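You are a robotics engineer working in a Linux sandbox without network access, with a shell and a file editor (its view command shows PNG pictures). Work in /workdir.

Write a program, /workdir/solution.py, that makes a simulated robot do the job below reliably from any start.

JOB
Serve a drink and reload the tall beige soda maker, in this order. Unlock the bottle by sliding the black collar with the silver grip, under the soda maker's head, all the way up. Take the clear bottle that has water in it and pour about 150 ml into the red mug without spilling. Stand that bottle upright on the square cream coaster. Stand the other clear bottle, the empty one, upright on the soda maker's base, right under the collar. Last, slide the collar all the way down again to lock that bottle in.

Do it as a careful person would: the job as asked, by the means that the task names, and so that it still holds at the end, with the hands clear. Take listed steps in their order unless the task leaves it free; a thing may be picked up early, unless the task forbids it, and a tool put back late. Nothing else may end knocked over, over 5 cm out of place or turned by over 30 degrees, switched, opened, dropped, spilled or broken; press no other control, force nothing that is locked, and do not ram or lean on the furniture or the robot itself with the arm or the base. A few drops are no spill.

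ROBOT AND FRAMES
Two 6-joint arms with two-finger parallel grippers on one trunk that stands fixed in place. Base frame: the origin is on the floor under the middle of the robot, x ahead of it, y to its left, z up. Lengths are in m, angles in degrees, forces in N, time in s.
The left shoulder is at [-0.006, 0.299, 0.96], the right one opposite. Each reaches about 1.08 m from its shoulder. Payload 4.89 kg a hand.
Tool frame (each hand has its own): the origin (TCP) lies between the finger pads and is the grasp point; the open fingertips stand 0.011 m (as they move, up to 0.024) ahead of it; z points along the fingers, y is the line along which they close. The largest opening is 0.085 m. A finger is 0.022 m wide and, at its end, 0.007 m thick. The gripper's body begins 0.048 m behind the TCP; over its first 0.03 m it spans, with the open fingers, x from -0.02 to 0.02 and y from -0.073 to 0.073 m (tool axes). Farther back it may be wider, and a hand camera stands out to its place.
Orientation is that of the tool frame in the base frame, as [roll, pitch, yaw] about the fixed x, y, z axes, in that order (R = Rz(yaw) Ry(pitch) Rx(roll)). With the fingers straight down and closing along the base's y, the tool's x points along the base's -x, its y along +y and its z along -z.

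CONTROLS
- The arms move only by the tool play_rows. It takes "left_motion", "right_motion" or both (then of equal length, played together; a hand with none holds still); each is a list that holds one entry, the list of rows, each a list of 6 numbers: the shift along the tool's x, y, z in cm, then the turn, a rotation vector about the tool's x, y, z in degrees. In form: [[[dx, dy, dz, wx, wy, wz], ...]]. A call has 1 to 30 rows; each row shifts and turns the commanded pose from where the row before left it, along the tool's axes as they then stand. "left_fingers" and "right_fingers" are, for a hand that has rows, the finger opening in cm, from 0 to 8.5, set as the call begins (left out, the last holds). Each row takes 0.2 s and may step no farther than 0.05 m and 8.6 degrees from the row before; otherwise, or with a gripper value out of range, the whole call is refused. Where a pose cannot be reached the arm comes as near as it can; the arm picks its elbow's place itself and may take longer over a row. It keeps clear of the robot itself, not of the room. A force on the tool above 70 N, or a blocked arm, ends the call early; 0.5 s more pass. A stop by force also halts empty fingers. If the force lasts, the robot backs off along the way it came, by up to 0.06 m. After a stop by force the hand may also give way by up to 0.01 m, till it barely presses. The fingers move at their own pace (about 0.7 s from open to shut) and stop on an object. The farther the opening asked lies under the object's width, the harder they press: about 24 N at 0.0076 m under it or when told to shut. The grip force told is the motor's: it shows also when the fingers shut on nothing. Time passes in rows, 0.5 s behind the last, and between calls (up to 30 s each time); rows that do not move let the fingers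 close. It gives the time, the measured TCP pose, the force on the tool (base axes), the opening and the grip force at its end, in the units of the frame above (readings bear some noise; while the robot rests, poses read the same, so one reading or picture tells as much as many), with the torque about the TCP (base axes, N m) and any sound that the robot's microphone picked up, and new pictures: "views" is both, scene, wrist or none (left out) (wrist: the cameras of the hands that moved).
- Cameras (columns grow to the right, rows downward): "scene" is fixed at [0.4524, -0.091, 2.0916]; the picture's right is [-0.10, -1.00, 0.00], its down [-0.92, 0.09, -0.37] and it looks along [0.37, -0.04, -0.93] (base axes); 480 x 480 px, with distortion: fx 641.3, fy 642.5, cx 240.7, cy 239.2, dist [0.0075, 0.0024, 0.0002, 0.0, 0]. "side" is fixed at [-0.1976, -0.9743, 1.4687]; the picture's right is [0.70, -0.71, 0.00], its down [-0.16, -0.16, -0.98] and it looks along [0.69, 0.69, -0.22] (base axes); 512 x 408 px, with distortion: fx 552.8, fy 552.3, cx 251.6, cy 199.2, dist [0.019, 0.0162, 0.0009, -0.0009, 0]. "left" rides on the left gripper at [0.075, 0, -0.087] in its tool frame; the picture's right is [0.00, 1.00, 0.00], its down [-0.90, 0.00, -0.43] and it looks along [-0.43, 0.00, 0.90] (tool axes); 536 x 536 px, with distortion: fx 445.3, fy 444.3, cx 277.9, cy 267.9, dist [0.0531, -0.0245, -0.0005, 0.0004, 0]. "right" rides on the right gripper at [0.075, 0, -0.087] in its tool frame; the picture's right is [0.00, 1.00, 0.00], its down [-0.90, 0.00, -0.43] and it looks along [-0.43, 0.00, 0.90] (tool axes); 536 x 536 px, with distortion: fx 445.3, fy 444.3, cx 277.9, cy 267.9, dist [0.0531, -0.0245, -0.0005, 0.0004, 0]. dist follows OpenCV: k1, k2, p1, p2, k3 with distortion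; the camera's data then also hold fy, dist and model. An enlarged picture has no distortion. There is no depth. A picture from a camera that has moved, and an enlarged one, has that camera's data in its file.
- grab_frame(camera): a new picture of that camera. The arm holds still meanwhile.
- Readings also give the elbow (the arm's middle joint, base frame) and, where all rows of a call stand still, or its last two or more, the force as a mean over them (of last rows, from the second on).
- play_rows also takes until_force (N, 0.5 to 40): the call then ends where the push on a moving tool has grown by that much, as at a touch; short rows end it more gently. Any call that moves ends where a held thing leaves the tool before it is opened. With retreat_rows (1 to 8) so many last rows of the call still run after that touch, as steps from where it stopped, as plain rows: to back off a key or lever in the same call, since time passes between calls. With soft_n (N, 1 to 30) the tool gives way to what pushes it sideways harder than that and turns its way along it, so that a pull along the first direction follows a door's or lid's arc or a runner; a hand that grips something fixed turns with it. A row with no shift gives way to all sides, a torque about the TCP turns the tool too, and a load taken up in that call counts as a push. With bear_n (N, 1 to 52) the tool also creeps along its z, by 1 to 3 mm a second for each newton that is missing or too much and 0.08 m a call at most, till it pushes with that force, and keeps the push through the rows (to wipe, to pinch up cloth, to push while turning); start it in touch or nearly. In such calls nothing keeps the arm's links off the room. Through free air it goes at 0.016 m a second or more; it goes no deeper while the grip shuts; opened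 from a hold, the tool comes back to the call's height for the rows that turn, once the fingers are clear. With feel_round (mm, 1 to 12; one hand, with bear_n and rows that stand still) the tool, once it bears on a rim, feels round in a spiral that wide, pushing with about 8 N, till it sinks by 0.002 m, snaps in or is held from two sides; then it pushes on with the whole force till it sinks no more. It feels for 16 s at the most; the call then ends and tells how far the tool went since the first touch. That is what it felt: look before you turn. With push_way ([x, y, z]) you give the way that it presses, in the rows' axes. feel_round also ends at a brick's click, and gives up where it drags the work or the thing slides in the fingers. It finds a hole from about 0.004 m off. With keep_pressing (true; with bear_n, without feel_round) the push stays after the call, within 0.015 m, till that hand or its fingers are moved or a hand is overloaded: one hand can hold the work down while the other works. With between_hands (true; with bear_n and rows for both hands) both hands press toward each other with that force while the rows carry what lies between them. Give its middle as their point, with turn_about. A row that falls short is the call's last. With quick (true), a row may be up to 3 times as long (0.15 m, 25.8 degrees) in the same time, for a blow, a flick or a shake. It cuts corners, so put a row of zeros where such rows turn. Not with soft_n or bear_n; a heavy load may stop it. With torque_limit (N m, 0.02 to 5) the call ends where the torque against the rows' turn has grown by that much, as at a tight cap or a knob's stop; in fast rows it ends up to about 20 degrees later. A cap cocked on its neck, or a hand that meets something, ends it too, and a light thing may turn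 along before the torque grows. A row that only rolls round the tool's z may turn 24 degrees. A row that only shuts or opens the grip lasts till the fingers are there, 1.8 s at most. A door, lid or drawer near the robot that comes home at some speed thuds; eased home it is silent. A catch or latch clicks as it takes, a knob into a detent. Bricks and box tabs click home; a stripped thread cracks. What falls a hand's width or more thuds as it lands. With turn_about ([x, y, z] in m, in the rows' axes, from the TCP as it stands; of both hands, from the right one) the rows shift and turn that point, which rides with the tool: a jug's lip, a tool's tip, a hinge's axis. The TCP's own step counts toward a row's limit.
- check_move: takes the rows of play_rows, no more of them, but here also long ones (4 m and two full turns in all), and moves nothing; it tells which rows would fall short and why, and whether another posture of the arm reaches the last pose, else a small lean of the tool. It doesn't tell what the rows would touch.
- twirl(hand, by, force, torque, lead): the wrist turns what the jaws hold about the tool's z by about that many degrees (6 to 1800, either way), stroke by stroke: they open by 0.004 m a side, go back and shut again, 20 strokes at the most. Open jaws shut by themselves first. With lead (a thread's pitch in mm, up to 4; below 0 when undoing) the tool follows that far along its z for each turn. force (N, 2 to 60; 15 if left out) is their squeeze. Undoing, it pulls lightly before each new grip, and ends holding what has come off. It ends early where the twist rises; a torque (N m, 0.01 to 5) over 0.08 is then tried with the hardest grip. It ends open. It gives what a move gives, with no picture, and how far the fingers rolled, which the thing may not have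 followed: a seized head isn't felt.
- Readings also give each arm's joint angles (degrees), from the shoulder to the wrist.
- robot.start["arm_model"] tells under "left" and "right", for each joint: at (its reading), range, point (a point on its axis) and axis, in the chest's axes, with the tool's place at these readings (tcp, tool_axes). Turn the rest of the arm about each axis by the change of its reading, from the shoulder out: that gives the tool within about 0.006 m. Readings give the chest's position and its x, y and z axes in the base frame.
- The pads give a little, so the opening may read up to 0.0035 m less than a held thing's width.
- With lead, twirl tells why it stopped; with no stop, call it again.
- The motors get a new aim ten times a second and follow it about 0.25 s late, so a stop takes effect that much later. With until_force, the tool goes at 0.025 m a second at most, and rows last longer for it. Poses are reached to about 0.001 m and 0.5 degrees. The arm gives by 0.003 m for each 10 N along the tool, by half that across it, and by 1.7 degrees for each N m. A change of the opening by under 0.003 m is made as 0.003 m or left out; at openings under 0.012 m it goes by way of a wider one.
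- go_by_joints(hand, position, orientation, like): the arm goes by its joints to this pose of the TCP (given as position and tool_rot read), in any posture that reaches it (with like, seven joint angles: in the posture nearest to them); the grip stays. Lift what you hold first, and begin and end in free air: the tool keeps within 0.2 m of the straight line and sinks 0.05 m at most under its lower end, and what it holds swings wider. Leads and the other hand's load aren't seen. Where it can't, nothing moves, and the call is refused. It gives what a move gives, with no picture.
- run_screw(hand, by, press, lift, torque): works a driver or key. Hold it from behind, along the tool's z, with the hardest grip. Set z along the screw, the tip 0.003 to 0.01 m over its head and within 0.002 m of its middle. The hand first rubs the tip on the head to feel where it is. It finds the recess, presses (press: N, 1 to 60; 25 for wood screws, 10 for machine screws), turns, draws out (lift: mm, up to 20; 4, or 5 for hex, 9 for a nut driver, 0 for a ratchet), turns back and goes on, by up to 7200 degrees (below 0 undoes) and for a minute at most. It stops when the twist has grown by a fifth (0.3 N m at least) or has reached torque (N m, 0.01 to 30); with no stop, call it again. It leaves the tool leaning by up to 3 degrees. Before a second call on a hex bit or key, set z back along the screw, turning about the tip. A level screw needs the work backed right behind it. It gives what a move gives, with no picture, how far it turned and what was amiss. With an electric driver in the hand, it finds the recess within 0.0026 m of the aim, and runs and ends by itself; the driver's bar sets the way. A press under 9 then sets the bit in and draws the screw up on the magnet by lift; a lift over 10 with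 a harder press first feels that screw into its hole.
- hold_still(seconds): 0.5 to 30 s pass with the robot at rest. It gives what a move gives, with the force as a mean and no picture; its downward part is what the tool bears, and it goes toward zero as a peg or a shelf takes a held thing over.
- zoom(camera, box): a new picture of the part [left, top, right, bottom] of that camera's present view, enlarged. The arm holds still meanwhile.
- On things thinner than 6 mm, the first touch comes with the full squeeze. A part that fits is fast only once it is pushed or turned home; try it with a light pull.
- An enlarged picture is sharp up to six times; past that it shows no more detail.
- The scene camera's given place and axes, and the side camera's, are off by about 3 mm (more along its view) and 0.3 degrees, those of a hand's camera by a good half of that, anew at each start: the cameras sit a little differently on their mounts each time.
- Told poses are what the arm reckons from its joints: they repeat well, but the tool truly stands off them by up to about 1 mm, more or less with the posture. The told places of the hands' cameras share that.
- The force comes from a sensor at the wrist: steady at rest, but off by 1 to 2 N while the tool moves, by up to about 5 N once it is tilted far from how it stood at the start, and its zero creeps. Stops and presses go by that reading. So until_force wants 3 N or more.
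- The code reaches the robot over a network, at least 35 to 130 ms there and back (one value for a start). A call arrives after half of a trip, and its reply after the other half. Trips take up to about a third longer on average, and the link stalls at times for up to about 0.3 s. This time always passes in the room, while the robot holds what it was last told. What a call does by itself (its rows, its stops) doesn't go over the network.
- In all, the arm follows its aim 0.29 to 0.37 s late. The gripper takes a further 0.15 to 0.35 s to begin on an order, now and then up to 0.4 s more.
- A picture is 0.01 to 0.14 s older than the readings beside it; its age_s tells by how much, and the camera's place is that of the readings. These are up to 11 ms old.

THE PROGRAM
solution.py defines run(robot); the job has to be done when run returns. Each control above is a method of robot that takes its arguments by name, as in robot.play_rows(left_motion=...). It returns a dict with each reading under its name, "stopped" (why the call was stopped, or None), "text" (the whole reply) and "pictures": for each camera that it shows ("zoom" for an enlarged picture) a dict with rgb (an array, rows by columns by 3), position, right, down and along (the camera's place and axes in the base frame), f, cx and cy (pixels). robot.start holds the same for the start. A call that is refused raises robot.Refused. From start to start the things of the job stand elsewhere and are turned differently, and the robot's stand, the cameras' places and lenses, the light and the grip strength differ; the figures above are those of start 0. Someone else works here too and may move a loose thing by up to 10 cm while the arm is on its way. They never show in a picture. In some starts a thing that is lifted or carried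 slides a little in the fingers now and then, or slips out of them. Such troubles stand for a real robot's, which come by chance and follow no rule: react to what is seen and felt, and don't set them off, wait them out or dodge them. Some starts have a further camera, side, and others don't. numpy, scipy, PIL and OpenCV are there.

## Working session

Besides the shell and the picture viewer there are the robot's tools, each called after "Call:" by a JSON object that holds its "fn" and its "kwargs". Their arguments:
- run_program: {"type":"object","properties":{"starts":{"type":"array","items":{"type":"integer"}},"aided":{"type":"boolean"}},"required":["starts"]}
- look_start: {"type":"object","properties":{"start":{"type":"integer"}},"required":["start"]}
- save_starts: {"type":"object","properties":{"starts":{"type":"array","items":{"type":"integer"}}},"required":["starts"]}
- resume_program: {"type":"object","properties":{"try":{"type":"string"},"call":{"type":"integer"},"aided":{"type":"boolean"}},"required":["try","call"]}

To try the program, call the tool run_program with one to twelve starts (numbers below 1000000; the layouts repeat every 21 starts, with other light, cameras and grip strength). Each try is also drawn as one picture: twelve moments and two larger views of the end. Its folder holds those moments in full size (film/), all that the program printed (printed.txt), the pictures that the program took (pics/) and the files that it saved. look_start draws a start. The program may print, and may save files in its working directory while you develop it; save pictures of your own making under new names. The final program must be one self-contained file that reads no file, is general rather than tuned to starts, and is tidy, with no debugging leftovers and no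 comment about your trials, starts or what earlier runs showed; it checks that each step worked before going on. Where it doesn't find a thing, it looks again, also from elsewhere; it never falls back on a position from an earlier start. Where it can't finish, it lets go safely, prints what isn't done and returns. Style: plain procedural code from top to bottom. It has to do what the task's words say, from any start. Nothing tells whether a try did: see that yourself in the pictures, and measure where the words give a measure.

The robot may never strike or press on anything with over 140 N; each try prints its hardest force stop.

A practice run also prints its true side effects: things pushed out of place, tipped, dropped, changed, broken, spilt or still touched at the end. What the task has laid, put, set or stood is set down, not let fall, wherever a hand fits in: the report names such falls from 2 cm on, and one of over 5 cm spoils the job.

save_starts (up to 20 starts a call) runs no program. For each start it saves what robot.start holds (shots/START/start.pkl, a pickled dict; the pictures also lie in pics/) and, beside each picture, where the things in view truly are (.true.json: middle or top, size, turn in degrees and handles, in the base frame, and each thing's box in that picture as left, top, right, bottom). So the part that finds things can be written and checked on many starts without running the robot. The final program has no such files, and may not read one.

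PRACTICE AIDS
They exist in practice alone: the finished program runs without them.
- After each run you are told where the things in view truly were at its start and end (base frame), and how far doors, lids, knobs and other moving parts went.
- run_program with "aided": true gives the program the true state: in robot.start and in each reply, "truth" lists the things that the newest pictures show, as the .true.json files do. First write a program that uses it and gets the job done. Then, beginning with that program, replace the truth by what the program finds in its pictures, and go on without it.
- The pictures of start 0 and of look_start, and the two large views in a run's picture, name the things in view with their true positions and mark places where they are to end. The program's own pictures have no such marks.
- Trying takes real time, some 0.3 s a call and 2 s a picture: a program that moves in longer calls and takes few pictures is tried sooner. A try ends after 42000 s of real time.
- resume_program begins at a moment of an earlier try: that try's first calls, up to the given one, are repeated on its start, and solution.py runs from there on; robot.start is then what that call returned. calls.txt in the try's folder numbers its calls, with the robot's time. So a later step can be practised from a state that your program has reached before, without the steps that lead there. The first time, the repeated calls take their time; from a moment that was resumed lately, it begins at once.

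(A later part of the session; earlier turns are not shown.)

View /workdir/dev/g.png

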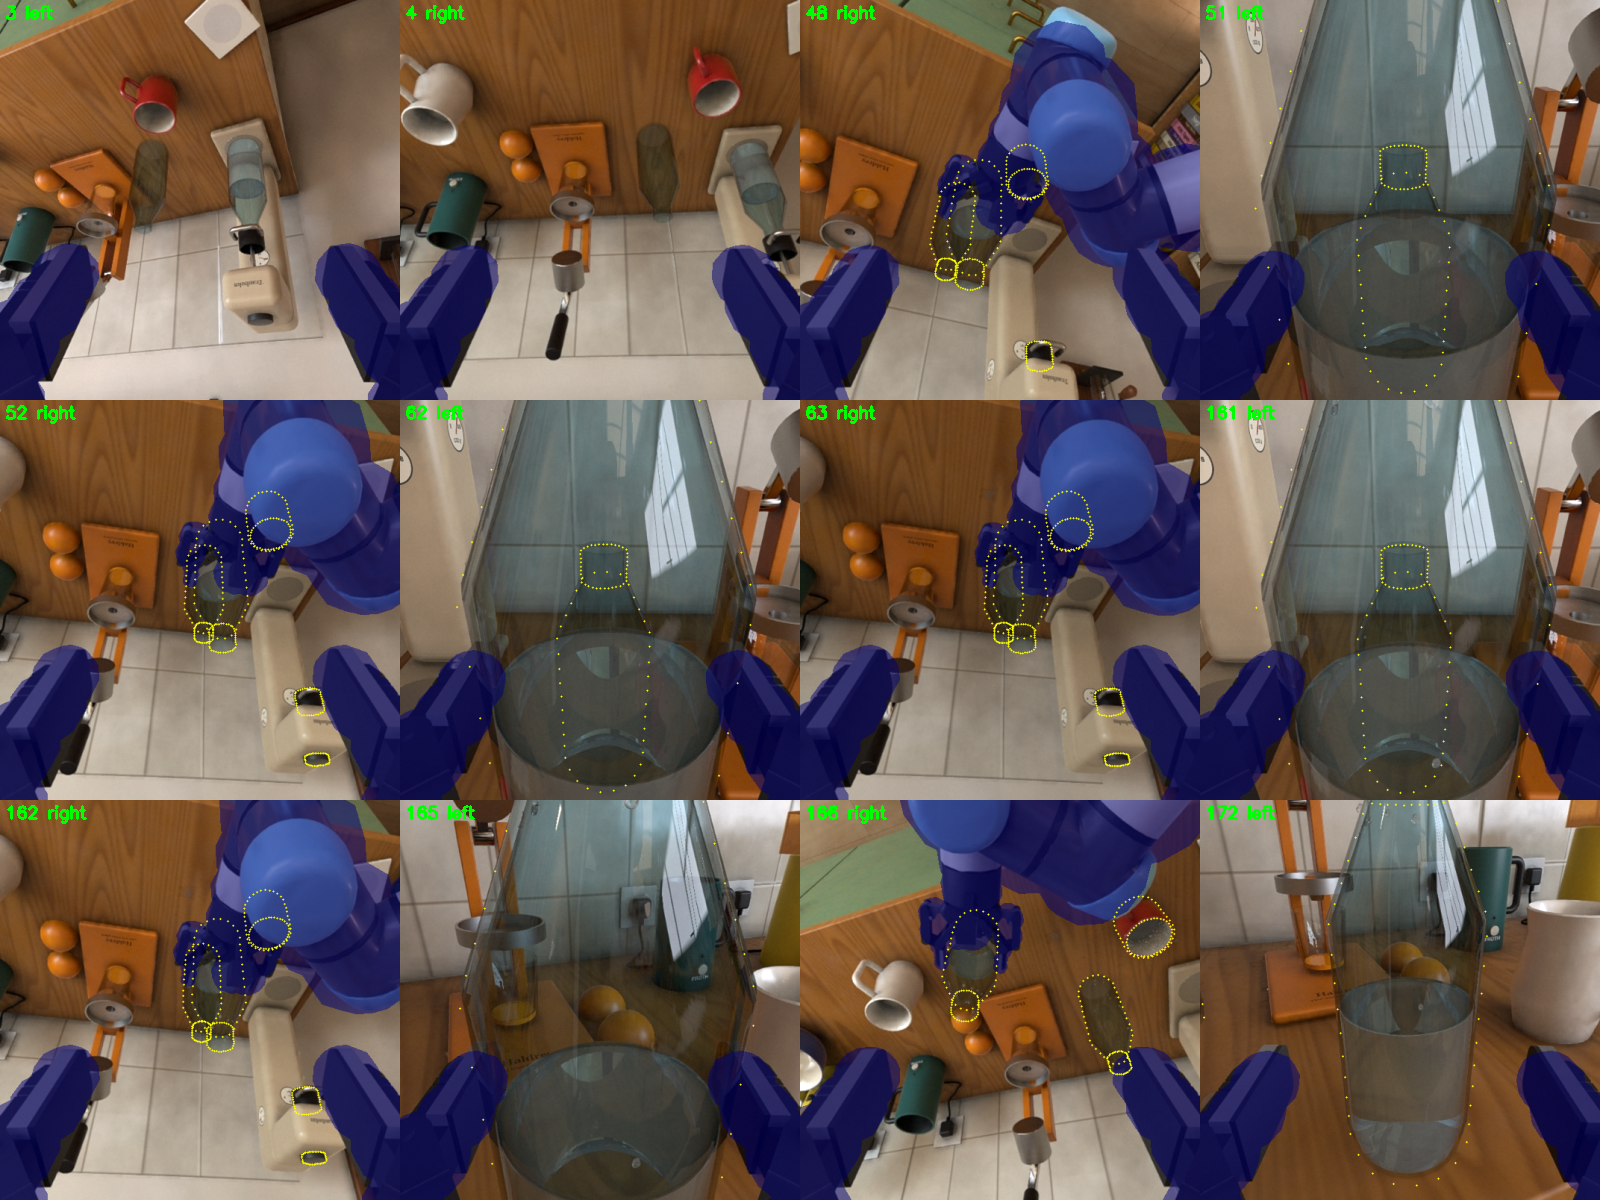

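```bash
cd /workdir/dev && wc -l p1.py p2.py p3.py dbg.py && cat build.sh && cat p1.py
```

```text
  378 p1.py
  205 p2.py
  498 p3.py
   65 dbg.py
 1146 total
#!/bin/bash
cd /workdir/dev
if [ "$1" = final ]; then cat p1.py p2.py p3.py | grep -v '#DBG' > ../solution.py; else cat p1.py p2.py p3.py dbg.py > ../solution.py; fi
cat p1.py p2.py p3.py dbg.py > sol.py
python -c "import ast;ast.parse(open('/workdir/solution.py').read())"
"""Serve a drink from the soda maker's bottle and reload the maker with the empty one.

Things are found by fitting their outlines to the camera pictures, and every move is
checked against a simple model of what stands on the counter. All that is known about the
robot and the things is kept in one dict, `job`. A pose is a pair (position, axes).
"""
import heapq
import itertools
import time
import warnings

import cv2
import numpy as np
from scipy.optimize import minimize
from scipy.spatial.transform import Rotation

# Heights over the floor (m).
COUNTER = 0.900
COASTER_TOP = 0.905
SEAT_TOP = 0.920
GRIP_DOWN = 1.164           # the collar's silver grip, locked
COLLAR_TRAVEL = 0.046

# The bottle: outer radius by height over its foot, and the inside (m).
PROFILE = ([0.0, 0.15, 0.2, 0.223], [0.039, 0.039, 0.0175, 0.0175])
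BORE = 0.0365
FLOOR = 0.004
LIP = (0.0175, 0.223)
SERVING = 150.0             # ml

UP = np.array([0.0, 0.0, 1.0])
OTHER = {'left': 'right', 'right': 'left'}
# An arm is (hand, wrist): its wrist joint lies over the tool, or under it, which reaches farther.
OVER, UNDER = 1, -1
CAMERA_ROLL = {OVER: 0, UNDER: 180}
PARK = {OVER: np.array([0.47, 0.185, 1.38]), UNDER: np.array([0.52, 0.185, 1.42])}      # the left hand's
OPEN = 0.085
STAND_OFF = 0.08


# ---------------------------------------------------------------- geometry

def turn(axis, degrees):
    return Rotation.from_rotvec(np.asarray(axis, float) * np.radians(degrees)).as_matrix()


def ahead(heading):
    return np.array([np.cos(np.radians(heading)), np.sin(np.radians(heading)), 0.0])


def tool_axes(heading, pitch=0, roll=0):
    """Fingers along the heading and pitched down; without roll the camera is on top."""
    level = np.array([[0.0, 0.0, 1.0], [0.0, -1.0, 0.0], [1.0, 0.0, 0.0]])
    return turn(UP, heading) @ turn([0, 1, 0], pitch) @ level @ turn(UP, roll)


def shifted(pose, by):
    return pose[0] + by, pose[1]


def rings(*circles, step=10):
    """Points on level circles, each given as (radius, height)."""
    a = np.radians(np.arange(0, 360, step))
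    return np.vstack([np.c_[r * np.cos(a), r * np.sin(a), z + 0 * a] for r, z in circles])


def grid(xs, ys, zs):
    return np.stack(np.meshgrid(xs, ys, zs, indexing='ij'), -1).reshape(-1, 3).astype(float)


def between(a, b, shares):
    """Positions and axes at these shares of the straight way from pose a to pose b."""
    spin = Rotation.from_matrix(a[1].T @ b[1]).as_rotvec()
    return (a[0] + np.outer(shares, b[0] - a[0]),
            a[1] @ Rotation.from_rotvec(np.outer(shares, spin)).as_matrix())


def steps_between(a, b, metres, degrees):
    angle = np.degrees(np.arccos(np.clip((np.trace(a[1].T @ b[1]) - 1) / 2, -1, 1)))
    return int(max(1, np.ceil(np.linalg.norm(b[0] - a[0]) / metres), np.ceil(angle / degrees)))


def side_hold(wrist, height, pitch, depth):
    """Pose, in the tool frame, of a bottle gripped this high over its foot and short of its axis."""
    axes = tool_axes(0, pitch, CAMERA_ROLL[wrist]).T
    return axes @ np.array([depth, 0.0, -height]), axes


def hand_for(hold, foot, axes):
    """The hand's pose that gives a held bottle this foot and these axes."""
    tool = axes @ hold[1].T
    return foot - tool @ hold[0], tool


# ---------------------------------------------------------------- room to move

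def arm_balls(arm, places, axes, opening):
    """Balls (centres, radii) that cover hand and forearm, and the reach to spare at each pose."""
    finger = opening / 2 + 0.006
    knuckle = 0.042 + 0.14 * opening
    balls = [(0, s * y, z, r) for s in (1, -1) for y, z, r in (
        (finger, 0.006, 0.011), (finger, -0.008, 0.011), (finger + 0.003, -0.023, 0.012),
        (knuckle, -0.048, 0.021), (knuckle - 0.002, -0.075, 0.022))]
    balls = np.array(balls + [
        (0, 0, -0.08, 0.03), (0, 0, -0.115, 0.041), (0, 0, -0.155, 0.043), (0, 0, -0.2, 0.047),
        (0, 0, -0.242, 0.052), (-0.04, 0, -0.1, 0.025), (0.05, 0, -0.11, 0.025),
        (0.081, 0.008, -0.1, 0.024), (0.081, -0.008, -0.1, 0.024)])
    centres = places[:, None] + balls[:, :3] @ axes.transpose(0, 2, 1)

    mirror = np.array([1.0, 1.0 if arm[0] == 'right' else -1.0, 1.0])
    base = np.array([0.06, -0.42, 0.96])
    upper, fore, offset = 0.425, 0.392, 0.134
    along = axes[:, :, 2] * mirror
    wrist = places * mirror - 0.242 * along - base
    out = np.hypot(wrist[:, 0], wrist[:, 1])
    pan = np.arctan2(wrist[:, 1], wrist[:, 0]) - np.arcsin(offset / np.maximum(out, offset))
    forward = np.c_[np.cos(pan), np.sin(pan), 0 * pan]
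    inward = np.c_[-np.sin(pan), np.cos(pan), 0 * pan]
    rise = arm[1] * np.cross(along, inward)
    bend = np.linalg.norm(rise, axis=1)
    joint = wrist + 0.1 * rise / np.maximum(bend, 1e-6)[:, None]
    end = joint - offset * inward
    span = np.linalg.norm(end, axis=1)
    lift = np.arctan2(end[:, 2], (end * forward).sum(1)) + np.arccos(
        np.clip((upper ** 2 + span ** 2 - fore ** 2) / (2 * upper * span), -1, 1))
    elbow = upper * (np.cos(lift)[:, None] * forward + np.outer(np.sin(lift), UP))
    links = [joint, (joint + end) / 2] + [end + k * (elbow - end) for k in np.arange(0, 1, 0.18)]
    links = (np.stack(links, 1) + base) * mirror
    nod = (np.arctan2(((end - elbow) * forward).sum(1), (end - elbow)[:, 2])
           - np.arctan2(rise[:, 2], -(rise * forward).sum(1)))
    spare = np.min([upper + fore - 0.008 - span, out - 0.2, 0.2 * (bend - 0.3),
                    0.5 * (along * forward).sum(1), 0.2 * (nod + np.radians(64))], axis=0)
    return (np.concatenate([centres, links], 1),
            np.r_[balls[:, 3], np.full(links.shape[1], 0.055)], spare)


def present_balls(job, hand):
    place, axes = job['pose'][hand]
    centres, radii, _ = arm_balls((hand, job['wrist'][hand]), place[None], axes[None], job['opening'][hand])
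    return centres[0], radii


def obstacles(job, hand, without=()):
    """Upright boxes with round corners: x, y, half length, half width, radius, bottom, top."""
    def post(place, radius, top, bottom=COUNTER):
        return [place[0], place[1], 0, 0, radius, bottom, top]

    x, y = job['maker'][:2]
    grip = GRIP_DOWN + job['raised']
    boxes = [[1.0, 0, 0.4, 2, 0, 0, COUNTER], [1.7, 0, 0.5, 2, 0, 0, 3], [0, 1.25, 2, 0.5, 0, 0, 3],
             [x + 0.045, y, 0.11, 0.055, 0.005, COUNTER, SEAT_TOP],
             [x + 0.105, y, 0.035, 0.035, 0.01, COUNTER, 1.3],
             [x + 0.0125, y, 0.0425, 0.033, 0.015, 1.232, 1.312],
             post(job['mug'], 0.041, 0.986),
             post(job['mug'] + 0.058 * ahead(job['handle']), 0.022, 0.973),
             post(job['coaster'], 0.06, COASTER_TOP)]
    if 'collar' not in without:
        boxes += [post((x, y), 0.024, 1.24, grip - 0.02),
                  [x - 0.03, y, 0.028, 0.03, 0.005, grip - 0.005, grip + 0.005]]
    for name in {'full', 'empty'} - set(without) - {job['held']}:
        boxes += [post(job[name], radius, job[name][2] + top)
                  for radius, top in ((0.04, 0.165), (0.033, 0.185), (0.024, 0.2), (0.018, 0.224))]
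    if 'jug' in job:
        boxes += [post(job['jug'], 0.055, 1.032), post(job['jug'], 0.095, 1.02, 0.92)]
    if 'press' in job:
        x, y = job['press'][:2]
        boxes += [post((x, y), 0.053, 1.052), [x + 0.005, y, 0.125, 0.08, 0, COUNTER, 0.917],
                  [x - 0.03, y - 0.125, 0.045, 0, 0.042, COUNTER, 0.942],
                  [x + 0.06, y, 0.08, 0, 0.04, 1.1, 1.4], [x + 0.1, y, 0.03, 0.03, 0, COUNTER, 1.2]]
    centres, radii = present_balls(job, OTHER[hand])
    boxes += [post(c, r + 0.025, c[2] + r + 0.025, c[2] - r - 0.025) for c, r in zip(centres, radii)]
    return np.array(boxes)


SKIN = rings(*[(np.interp(z, *PROFILE) + 0.001, z)
               for z in (0, 0.04, 0.08, 0.12, 0.15, 0.175, 0.2, 0.223)], step=30)


def risk(arm, way, boxes, hold=None, opening=OPEN, leaving=False):
    """How near a way through poses comes to things and to the arm's limits; inf if it fails.

    A hand that is leaving a tight place may be as near to things as it is at first.
    """
    parts = [between(a, b, np.linspace(0, 1, steps_between(a, b, 0.015, 6) + 1))
             for a, b in zip(way, way[1:])]
    places, axes = (np.concatenate(part) for part in zip(*parts))
    centres, radii, spare = arm_balls(arm, places, axes, opening)
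    if spare.min() < (min(0, spare[0]) if leaving else 0):
        return np.inf
    if hold is not None:
        skin = places[:, None] + (SKIN @ hold[1].T + hold[0]) @ axes.transpose(0, 2, 1)
        centres, radii = np.concatenate([centres, skin], 1), np.r_[radii, np.zeros(len(SKIN))]
    x, y, z = centres.astype(np.float32).transpose(2, 0, 1)[..., None]
    bx, by, length, width, radius, bottom, top = boxes.astype(np.float32).T
    beside = np.hypot(np.maximum(abs(x - bx) - length, 0), np.maximum(abs(y - by) - width, 0)) - radius
    over = np.maximum(z - top, bottom - z)
    gaps = np.hypot(np.maximum(beside, 0), np.maximum(over, 0)) + np.minimum(np.maximum(beside, over), 0)
    gaps = (gaps - radii[:, None]).min(1)
    if (gaps < (np.minimum(0.002, gaps[0] - 0.0005) if leaving else 0.002)).any():
        return np.inf
    return float(np.exp(-np.r_[gaps.min(0), spare.min() + 0.01].clip(0) / 0.01).sum())


def route(arm, start, goal, boxes, hold=None, opening=OPEN):
    """A short, roomy way from start to goal, by poses behind and over both; None without one."""
    nodes = [start, goal]
    for pose in (start, goal):
        heading = np.degrees(np.arctan2(pose[1][1, 2], pose[1][0, 2]))
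        backs = [0 * UP] + [-far * ahead(heading + side)
                            for far in (0.05, 0.13) for side in (0, 40, -40, 80, -80)]
        lifts = {0.0, 0.04, max(0.0, 1.15 - pose[0][2]), max(0.0, 1.29 - pose[0][2])}
        nodes += [shifted(pose, back + lift * UP) for back in backs for lift in sorted(lifts)
                  if lift or back.any()]
    places = np.array([node[0] for node in nodes])
    length = np.linalg.norm(places[:, None] - places, axis=2) + 0.06
    rest = np.r_[length[0, 1], 0, length[2:, 1]]
    queue, done = [(0.0, 0.0, True, [0])], set()
    while queue:
        _, cost, checked, path = heapq.heappop(queue)
        node = path[-1]
        if node in done:
            continue
        if not checked:
            cost += 1.5 * risk(arm, [nodes[i] for i in path[-2:]], boxes, hold, opening, len(path) == 2)
            if np.isfinite(cost):
                heapq.heappush(queue, (cost + rest[node], cost, True, path))
            continue
        if node == 1:
            return [nodes[i] for i in path[1:]]
        done.add(node)
        for i in set(range(len(nodes))) - done:
            total = cost + length[node, i]
            heapq.heappush(queue, (total + rest[i], total, False, path + [i]))
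    return None


# ---------------------------------------------------------------- ways to work

HEADINGS = np.arange(-90, 91, 7.5)
# Grips on a bottle: (cost, wrist, hold).
HOLDS = [(cost, wrist, side_hold(wrist, height, pitch, depth)) for cost, wrist, height, pitch, depth in (
    (0.0, OVER, 0.11, 0, 0.002), (0.1, OVER, 0.13, 0, 0.002), (0.15, OVER, 0.125, 15, 0.004),
    (0.3, UNDER, 0.135, 30, 0.003), (0.3, UNDER, 0.13, 20, 0.003), (4.0, UNDER, 0.21, 45, 0.0))]


def collar_way(job, heading, pitch, roll, raised):
    """Up to the collar's grip, along with it to that height, and away."""
    axes = tool_axes(heading, pitch, roll)
    grip = job['maker'] + [-0.058, 0, GRIP_DOWN - COUNTER] - 0.012 * axes[:, 2]
    start, end = (grip + job['raised'] * UP, axes), (grip + raised * UP, axes)
    return [shifted(start, -0.06 * ahead(heading)), start, end, shifted(end, -0.06 * ahead(heading))]


def grasp_way(foot, heading, hold):
    """The open hand's way up to a standing bottle."""
    pose = hand_for(hold, foot, turn(UP, heading))
    return [shifted(pose, -STAND_OFF * ahead(heading)), pose]


def setting_way(job, foot, heading, hold):
    """A held bottle's way to just over its place: from in front on the maker, else from above."""
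    pose = hand_for(hold, foot + 0.01 * UP, turn(UP, heading))
    on_maker = np.linalg.norm((foot - job['maker'])[:2]) < 0.05
    return [shifted(pose, -0.1 * ahead(heading) if on_maker else 0.035 * UP), pose]


def pouring_way(job, heading, side, hold, tilts):
    """Poses that tip the bottle to one side with its lip close over the mug."""
    way = []
    for tilt in tilts:
        axes = turn(ahead(heading), side * tilt) @ turn(UP, heading)
        back = np.interp(tilt, [0, 30, 60, 76], [0.08, 0.04, 0.017, 0.014])
        height = np.interp(tilt, [0, 30, 60, 70, 76], [0.335, 0.27, 0.165, 0.12, 0.102])
        lip = job['mug'] + back * ahead(heading + 90 * side) + height * UP
        way.append(hand_for(hold, lip - axes @ [0, -side * LIP[0], LIP[1]], axes))
    return way


def ranked(choices):
    return sorted((choice for choice in choices if np.isfinite(choice[0])), key=lambda choice: choice[0])


def collar_choices(job, raised):
    """Ways to slide the collar, best first: (cost, arm, heading, pitch, roll)."""
    choices = []
    for hand in OTHER:
        arm, boxes = (hand, OVER), obstacles(job, hand, ['collar'])
        for heading, pitch, roll in itertools.product(np.arange(-30, 31, 10), (0, 15, 25), (90, -90)):
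            way = collar_way(job, heading, pitch, roll, raised)
            cost = risk(arm, way[:2], boxes, opening=0.024) + risk(arm, way[1:], boxes, opening=0.016)
            choices.append((cost + abs(heading) / 150 + pitch / 100, arm, heading, pitch, roll))
    return ranked(choices)


def standing_choices(job, name, foot, arm, hold):
    """Ways to take a bottle up from this place or to stand it there: (cost, heading)."""
    boxes = obstacles(job, arm[0], [name])
    return ranked((risk(arm, grasp_way(foot, heading, hold), boxes) + abs(heading) / 1000
                   + risk(arm, setting_way(job, foot, heading, hold), boxes, hold), heading)
                  for heading in HEADINGS)


def pouring_choices(job, arm, hold):
    """Ways to pour: (cost, heading, side)."""
    boxes = obstacles(job, arm[0], ['full'])
    return ranked((risk(arm, pouring_way(job, heading, side, hold, (0, 30, 60, 70, 76, 94)), boxes, hold)
                   + abs(heading) / 1000, heading, side) for heading in HEADINGS for side in (1, -1))


def grip_costs(job, name, foot):
    """For each hand and hold, the cost of standing the bottle at this place, or of pouring for None."""
    costs = []
    for hand, (_, wrist, hold) in itertools.product(OTHER, HOLDS):
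        if foot is None:
            choices = pouring_choices(job, (hand, wrist), hold) if wrist == OVER else []
        else:
            choices = standing_choices(job, name, foot, (hand, wrist), hold)
        costs.append(choices[0][0] if choices else np.inf)
    return np.array(costs)


def free_spots(job, name):
    """The roomiest places for a bottle on the front of the counter, within reach of both hands."""
    boxes = obstacles(job, 'left', [name])
    boxes = boxes[(boxes[:, 6] > COUNTER) & (boxes[:, 5] < 1.2)]
    spots = grid(np.arange(0.69, 0.87, 0.02), np.arange(-0.3, 0.13, 0.02), [COUNTER])
    beyond = np.maximum(abs(spots[:, None, :2] - boxes[:, :2]) - boxes[:, 2:4], 0)
    room = (np.linalg.norm(beyond, axis=2) - boxes[:, 4]).min(1)
    chosen = []
    for i in np.argsort(-room):
        if room[i] > 0.055 and all(np.linalg.norm(spots[i] - spot) > 0.06 for spot in chosen):
            chosen.append(spots[i])
    return chosen[:6]


def taking_choices(job, name, uses):
    """Grips on a bottle that serve its uses (places, or None for pouring): (cost, arm, hold, spot).

    A spot is where to stand the bottle first and take it anew, if no one grip serves well.
    """
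    grips = list(itertools.product(OTHER, HOLDS))
    own = np.array([cost for _, (cost, _, _) in grips])
    start = own + grip_costs(job, name, job[name])
    later = sum(grip_costs(job, name, use) for use in uses)
    plans = [(start + later, None)]
    if (start + later).min() > 3.0:
        for spot in free_spots(job, name):
            if np.linalg.norm(spot - job[name]) > 0.03:
                there = grip_costs(job, name, spot)
                plans.append((start + there + (own + there + later).min() + 0.5, spot))
    return ranked((cost, (hand, wrist), hold, spot) for costs, spot in plans
                  for cost, (hand, (_, wrist, hold)) in zip(costs, grips))


def uses_of(job, name):
    """Where a bottle is to stand in the end, and None for the pouring that it still has to do."""
    if name == 'empty':
        return [job['maker'] + (SEAT_TOP - COUNTER) * UP]
    return [job['coaster'] + (COASTER_TOP - COUNTER) * UP] + [None] * (not job['served'])


def spot_aside(job):
    """Where to stand the empty bottle beforehand if the full one will shut it in; else None."""
    def cost(state, name):
        choices = taking_choices(state, name, uses_of(state, name))
        return choices[0][0] if choices else np.inf

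    def total(spot):
        now = dict(job, empty=spot)
        return cost(now, 'full') + cost(dict(now, full=uses_of(job, 'full')[0]), 'empty')

    staying = total(job['empty'])
    if staying < 7.0:
        return None
    start = grip_costs(job, 'empty', job['empty'])
    choices = ranked(((start + grip_costs(job, 'empty', spot)).min() + total(spot), spot)
                     for spot in free_spots(job, 'empty')[:4])
    return choices[0][1] if choices and choices[0][0] < staying else None
```

```bash
cd /workdir/dev && cat p2.py
```

```text
# ---------------------------------------------------------------- seeing

# A model is a list of convex parts: (points, tests, parts that hide its outline). A test weighs
# how log red, green and blue change from outside the outline to at least some depth (m) inside.
GLASS = [((-3.0, 0.0, 0.0), 0.0), ((-9.0, 4.5, 4.5), 0.012)]
DARK = [((-0.5, -0.5, -0.5), 0.0)]
PALE = [((-2.5, 0.0, 2.5), 0.005), ((0.0, 0.0, 2.0), 0.0)]
GREY = [((-3.0, 3.0, 0.0), 0.0)]
RED = [((3.0, -3.0, 0.0), 0.0), ((5.0, -7.5, 2.5), 0.005)]

BODY = rings((0.035, 0.0), (0.039, 0.012), (0.039, 0.15), (0.0175, 0.2))
NECK = rings((0.0175, 0.2), (0.0175, 0.223))
BOTTLE = [(BODY, GLASS, [NECK]), (NECK, GLASS, [BODY])]
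WATER = [(rings((BORE - 0.001, 0.0)), [((-3.0, -1.0, 0.0), 0.0)], [])]
COLLAR = [(rings((0.024, 0.245), (0.024, 0.279)), DARK, [])]
GAS_KEY = [(rings((0.02, 0.4), (0.02, 0.41)) + [0.015, 0, 0], DARK, [])]
MUG_BODY = rings((0.036, 0.0), (0.04, 0.01), (0.04, 0.085))
MODELS = {
    'mug': [(rings((0.0365, 0.085)), GREY, []), (MUG_BODY, RED, [rings((0.043, 0.085))])],
    'coaster': [(grid([-0.045, 0.045], [-0.045, 0.045], [0.0, 0.005]), PALE, [])],
    'press': [(rings((0.05, 0.148)), [((-2.5, 0.0, 2.5), 0.0)], [])],
    'jug': [(rings((0.044, 0.13)), PALE, []), (rings((0.044, 0.13), (0.05, 0.03), (0.045, 0.0)), PALE, [])],
    'full': BOTTLE, 'empty': BOTTLE}
ENOUGH = {'maker': 0.7, 'mug': 0.5, 'coaster': 0.6, 'press': 0.9, 'jug': 0.5, 'full': 0.5, 'empty': 0.5}


def project(picture, points):
    rays = points - picture['position']
    depth = np.maximum(rays @ picture['along'], 0.005)
    x, y = rays @ picture['right'] / depth, rays @ picture['down'] / depth
    k1, k2, p1, p2, k3 = picture.get('dist', np.zeros(5))
    r = np.minimum(x * x + y * y, 1.0)
    bulge = 1 + r * (k1 + r * (k2 + r * k3))
    x, y = x * bulge + 2 * p1 * x * y + p2 * (r + 2 * x * x), y * bulge + p1 * (r + 2 * y * y) + 2 * p2 * x * y
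    return np.stack([picture['cx'] + picture['f'] * x,
                     picture['cy'] + picture.get('fy', picture['f']) * y], -1).astype(np.float32)


def prepare(job, picture):
    """Add the log colours to a picture, blanked where the arms are in the way."""
    picture = {key: value if np.isscalar(value) else np.asarray(value)
               for key, value in picture.items() if value is not None}
    picture['log'] = cv2.GaussianBlur(np.log(picture['rgb'].astype(np.float32) + 6), (0, 0), 1.0)
    hidden = np.zeros(picture['rgb'].shape[:2], np.uint8)
    for hand in OTHER:
        for centre, radius in zip(*present_balls(job, hand)):
            if (centre - picture['position']) @ picture['along'] > radius + 0.02:
                shell = centre + radius * BALL
                cv2.fillConvexPoly(hidden, cv2.convexHull(project(picture, shell)).astype(np.int32), 1)
    picture['log'][hidden > 0] = np.nan
    return picture


BALL = rings((0.5, -0.87), (0.87, -0.5), (1.0, 0.0), (0.87, 0.5), (0.5, 0.87), step=30)


def colours(picture, pixels):
    return cv2.remap(picture['log'], pixels.astype(np.float32), None, cv2.INTER_LINEAR,
                     borderValue=(np.nan,) * 3)


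def outside(picture, points, part):
    """Which of the points show outside a convex part."""
    hull = cv2.convexHull(project(picture, part))
    return np.array([cv2.pointPolygonTest(hull, (float(u), float(v)), True) < 0.5
                     for u, v in project(picture, points)])


def outline(picture, part, count=72):
    """Points evenly along a convex part's outline, and the outward direction in the picture at each."""
    pixels = project(picture, part)
    hull = cv2.convexHull(pixels, returnPoints=False).ravel()
    hull = np.r_[hull, hull[0]]
    edges = np.diff(pixels[hull], axis=0)
    lengths = np.maximum(np.linalg.norm(edges, axis=1), 1e-6)
    ends = np.r_[0, np.cumsum(lengths)]
    marks = (np.arange(count) + 0.5) * ends[-1] / count
    i = np.searchsorted(ends, marks) - 1
    share = ((marks - ends[i]) / lengths[i])[:, None]
    return (part[hull[i]] * (1 - share) + part[hull[i + 1]] * share,
            np.c_[edges[i, 1], -edges[i, 0]] / lengths[i, None])


def match(picture, model, place, shifts, gap, axes=np.eye(3)):
    """How well the model's outline shows, up to 1, at each shift from a place."""
    total, count = np.zeros(len(shifts)), 1e-6
    for part, tests, covers in model:
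        points, normals = outline(picture, part @ axes.T + place)
        scale = picture['f'] / np.linalg.norm(points.mean(0) - picture['position'])
        for cover in covers:
            keep = outside(picture, points, cover @ axes.T + place)
            points, normals = points[keep], normals[keep]
            if not keep.any():
                break
        else:
            pixels = project(picture, points + shifts[:, None])
            around = colours(picture, pixels + max(1.3, gap * scale) * normals)
            steps = [(colours(picture, pixels - max(1.3, max(gap, depth) * scale) * normals) - around)
                     @ np.float32(weights) for weights, depth in tests]
            total += np.nansum(np.tanh(np.min(steps, axis=0)), axis=1)
            count += len(points)
    return total / count


def square(radius, step):
    marks = np.arange(-radius, radius + 1e-9, step)
    return grid(marks, marks, [0.0])


def refine(pictures, model, place, axes=np.eye(3)):
    """Where the model fits best close to a place; near pictures count most."""
    for radius, step, gap in ((0.009, 0.0015, 0.003), (0.003, 0.0003, 0.0012)):
        shifts = square(radius, step)
        fit = sum(match(picture, model, place, shifts, gap, axes)
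                  / np.linalg.norm(picture['position'] - place) for picture in pictures)
        place = place + shifts[fit.argmax()]
    return place


def model_of(job, name):
    if name == 'maker':
        return [(part + job['raised'] * UP, tests, covers) for part, tests, covers in COLLAR] + GAS_KEY
    return MODELS[name]


def search(job, name, pictures, tiles):
    """The place on these 10 cm tiles where a thing shows best: (score, place, axes)."""
    model, shifts = model_of(job, name), square(0.05, 0.005)
    others = [job[other] for other in ('full', 'empty', 'maker') if other in job and other != job['held']
              and other != name and {name, other} != {'full', 'maker'} and name != 'maker']
    others = [place for place in others if np.linalg.norm((place - job.get(name, -UP))[:2]) > 0.03]
    best = (-np.inf, None, None)
    for tile, angle in itertools.product(tiles, range(0, 90, 10) if name == 'coaster' else [0]):
        axes = turn(UP, angle)
        scores = sum(match(picture, model, tile, shifts, 0.005, axes) for picture in pictures)
        for place in others:
            scores[np.linalg.norm((tile + shifts - place)[:, :2], axis=1) < 0.06] = -1
        if name in job:
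            scores += 0.15 * (np.linalg.norm(tile + shifts - job[name], axis=1) < 0.015)
        if scores.max() > best[0]:
            best = (scores.max(), tile + shifts[scores.argmax()], axes)
    return best


def handle_heading(pictures, mug):
    """The side of the mug on which its red handle shows."""
    bar = grid([0.062, 0.073], [0.0], [0.03, 0.045, 0.06, 0.068])
    headings = np.arange(0, 360, 7.5)
    scores = np.zeros(len(headings))
    for picture, (i, heading) in itertools.product(pictures, enumerate(headings)):
        points = bar @ turn(UP, heading).T + mug
        redness = colours(picture, project(picture, points)[None])[0] @ [1.0, -1.5, 0.5]
        scores[i] += np.nansum(np.tanh(4 * (redness - 0.5)) * outside(picture, points, MUG_BODY + mug))
    return headings[scores.argmax()]


def held_pose(job):
    place, axes = job['pose'][job['working']]
    return place + axes @ job['hold'][0], axes @ job['hold'][1]


def fit_hold(job, pictures):
    """The held bottle's slide (m, own axes) and swing between the pads (degrees), and the score."""
    foot, axes = held_pose(job)
    pads = job['pose'][job['working']]

    def pose(change):
        swing = turn(pads[1][:, 1], change[3] * 400)
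        return pads[0] + swing @ (foot + axes @ change[:3] - pads[0]), swing @ axes

    def misfit(change, gap):
        place, turned = pose(change)
        return -sum(match(picture, BOTTLE, place, np.zeros((1, 3)), gap, turned)[0] for picture in pictures)

    starts = [np.array([0, 0, slide, swing / 400]) for slide in np.arange(-0.045, 0.02, 0.005)
              for swing in range(-15, 16, 5)]
    change = min(starts, key=lambda start: misfit(start, 0.005) + 0.5 * np.abs(start).sum())
    for gap in (0.004, 0.002):
        change = minimize(misfit, change, args=(gap,), method='Nelder-Mead', options={
            'initial_simplex': change + np.vstack([np.zeros(4), gap * np.eye(4)]),
            'xatol': 1e-4, 'fatol': 1e-3}).x
    return change * [1, 1, 1, 400], -misfit(change, 0.005)


def water_in(pictures, foot):
    """The millilitres in an upright bottle, by the height of the water's dark surface, and the score."""
    levels = np.arange(0.015, 0.165, 0.0004)
    scores = sum(match(picture, WATER, foot + 0.09 * UP, np.outer(levels - 0.09, UP), 0.0015)
                 for picture in pictures)
    return (levels[scores.argmax()] - FLOOR) * np.pi * BORE ** 2 * 1e6, scores.max()


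def tilt_that_keeps(volume):
    """The tilt at which the bottle keeps just so many millilitres."""
    cell = 0.002
    across = np.arange(-0.04, 0.04, cell) + cell / 2
    x, y, z = grid(across, across, np.arange(FLOOR, LIP[1], cell) + cell / 2).T
    wall = PROFILE[1][0] - BORE
    inside = np.hypot(x, y) < np.interp(z, *PROFILE) - wall
    tilts = np.radians(np.arange(100, 50, -1.0))
    kept = [((LIP[1] - z[inside]) * np.cos(tilt) > (LIP[0] - wall - x[inside]) * np.sin(tilt)).sum()
            for tilt in tilts]
    return np.degrees(np.interp(volume, np.array(kept) * cell ** 3 * 1e6, tilts))
```

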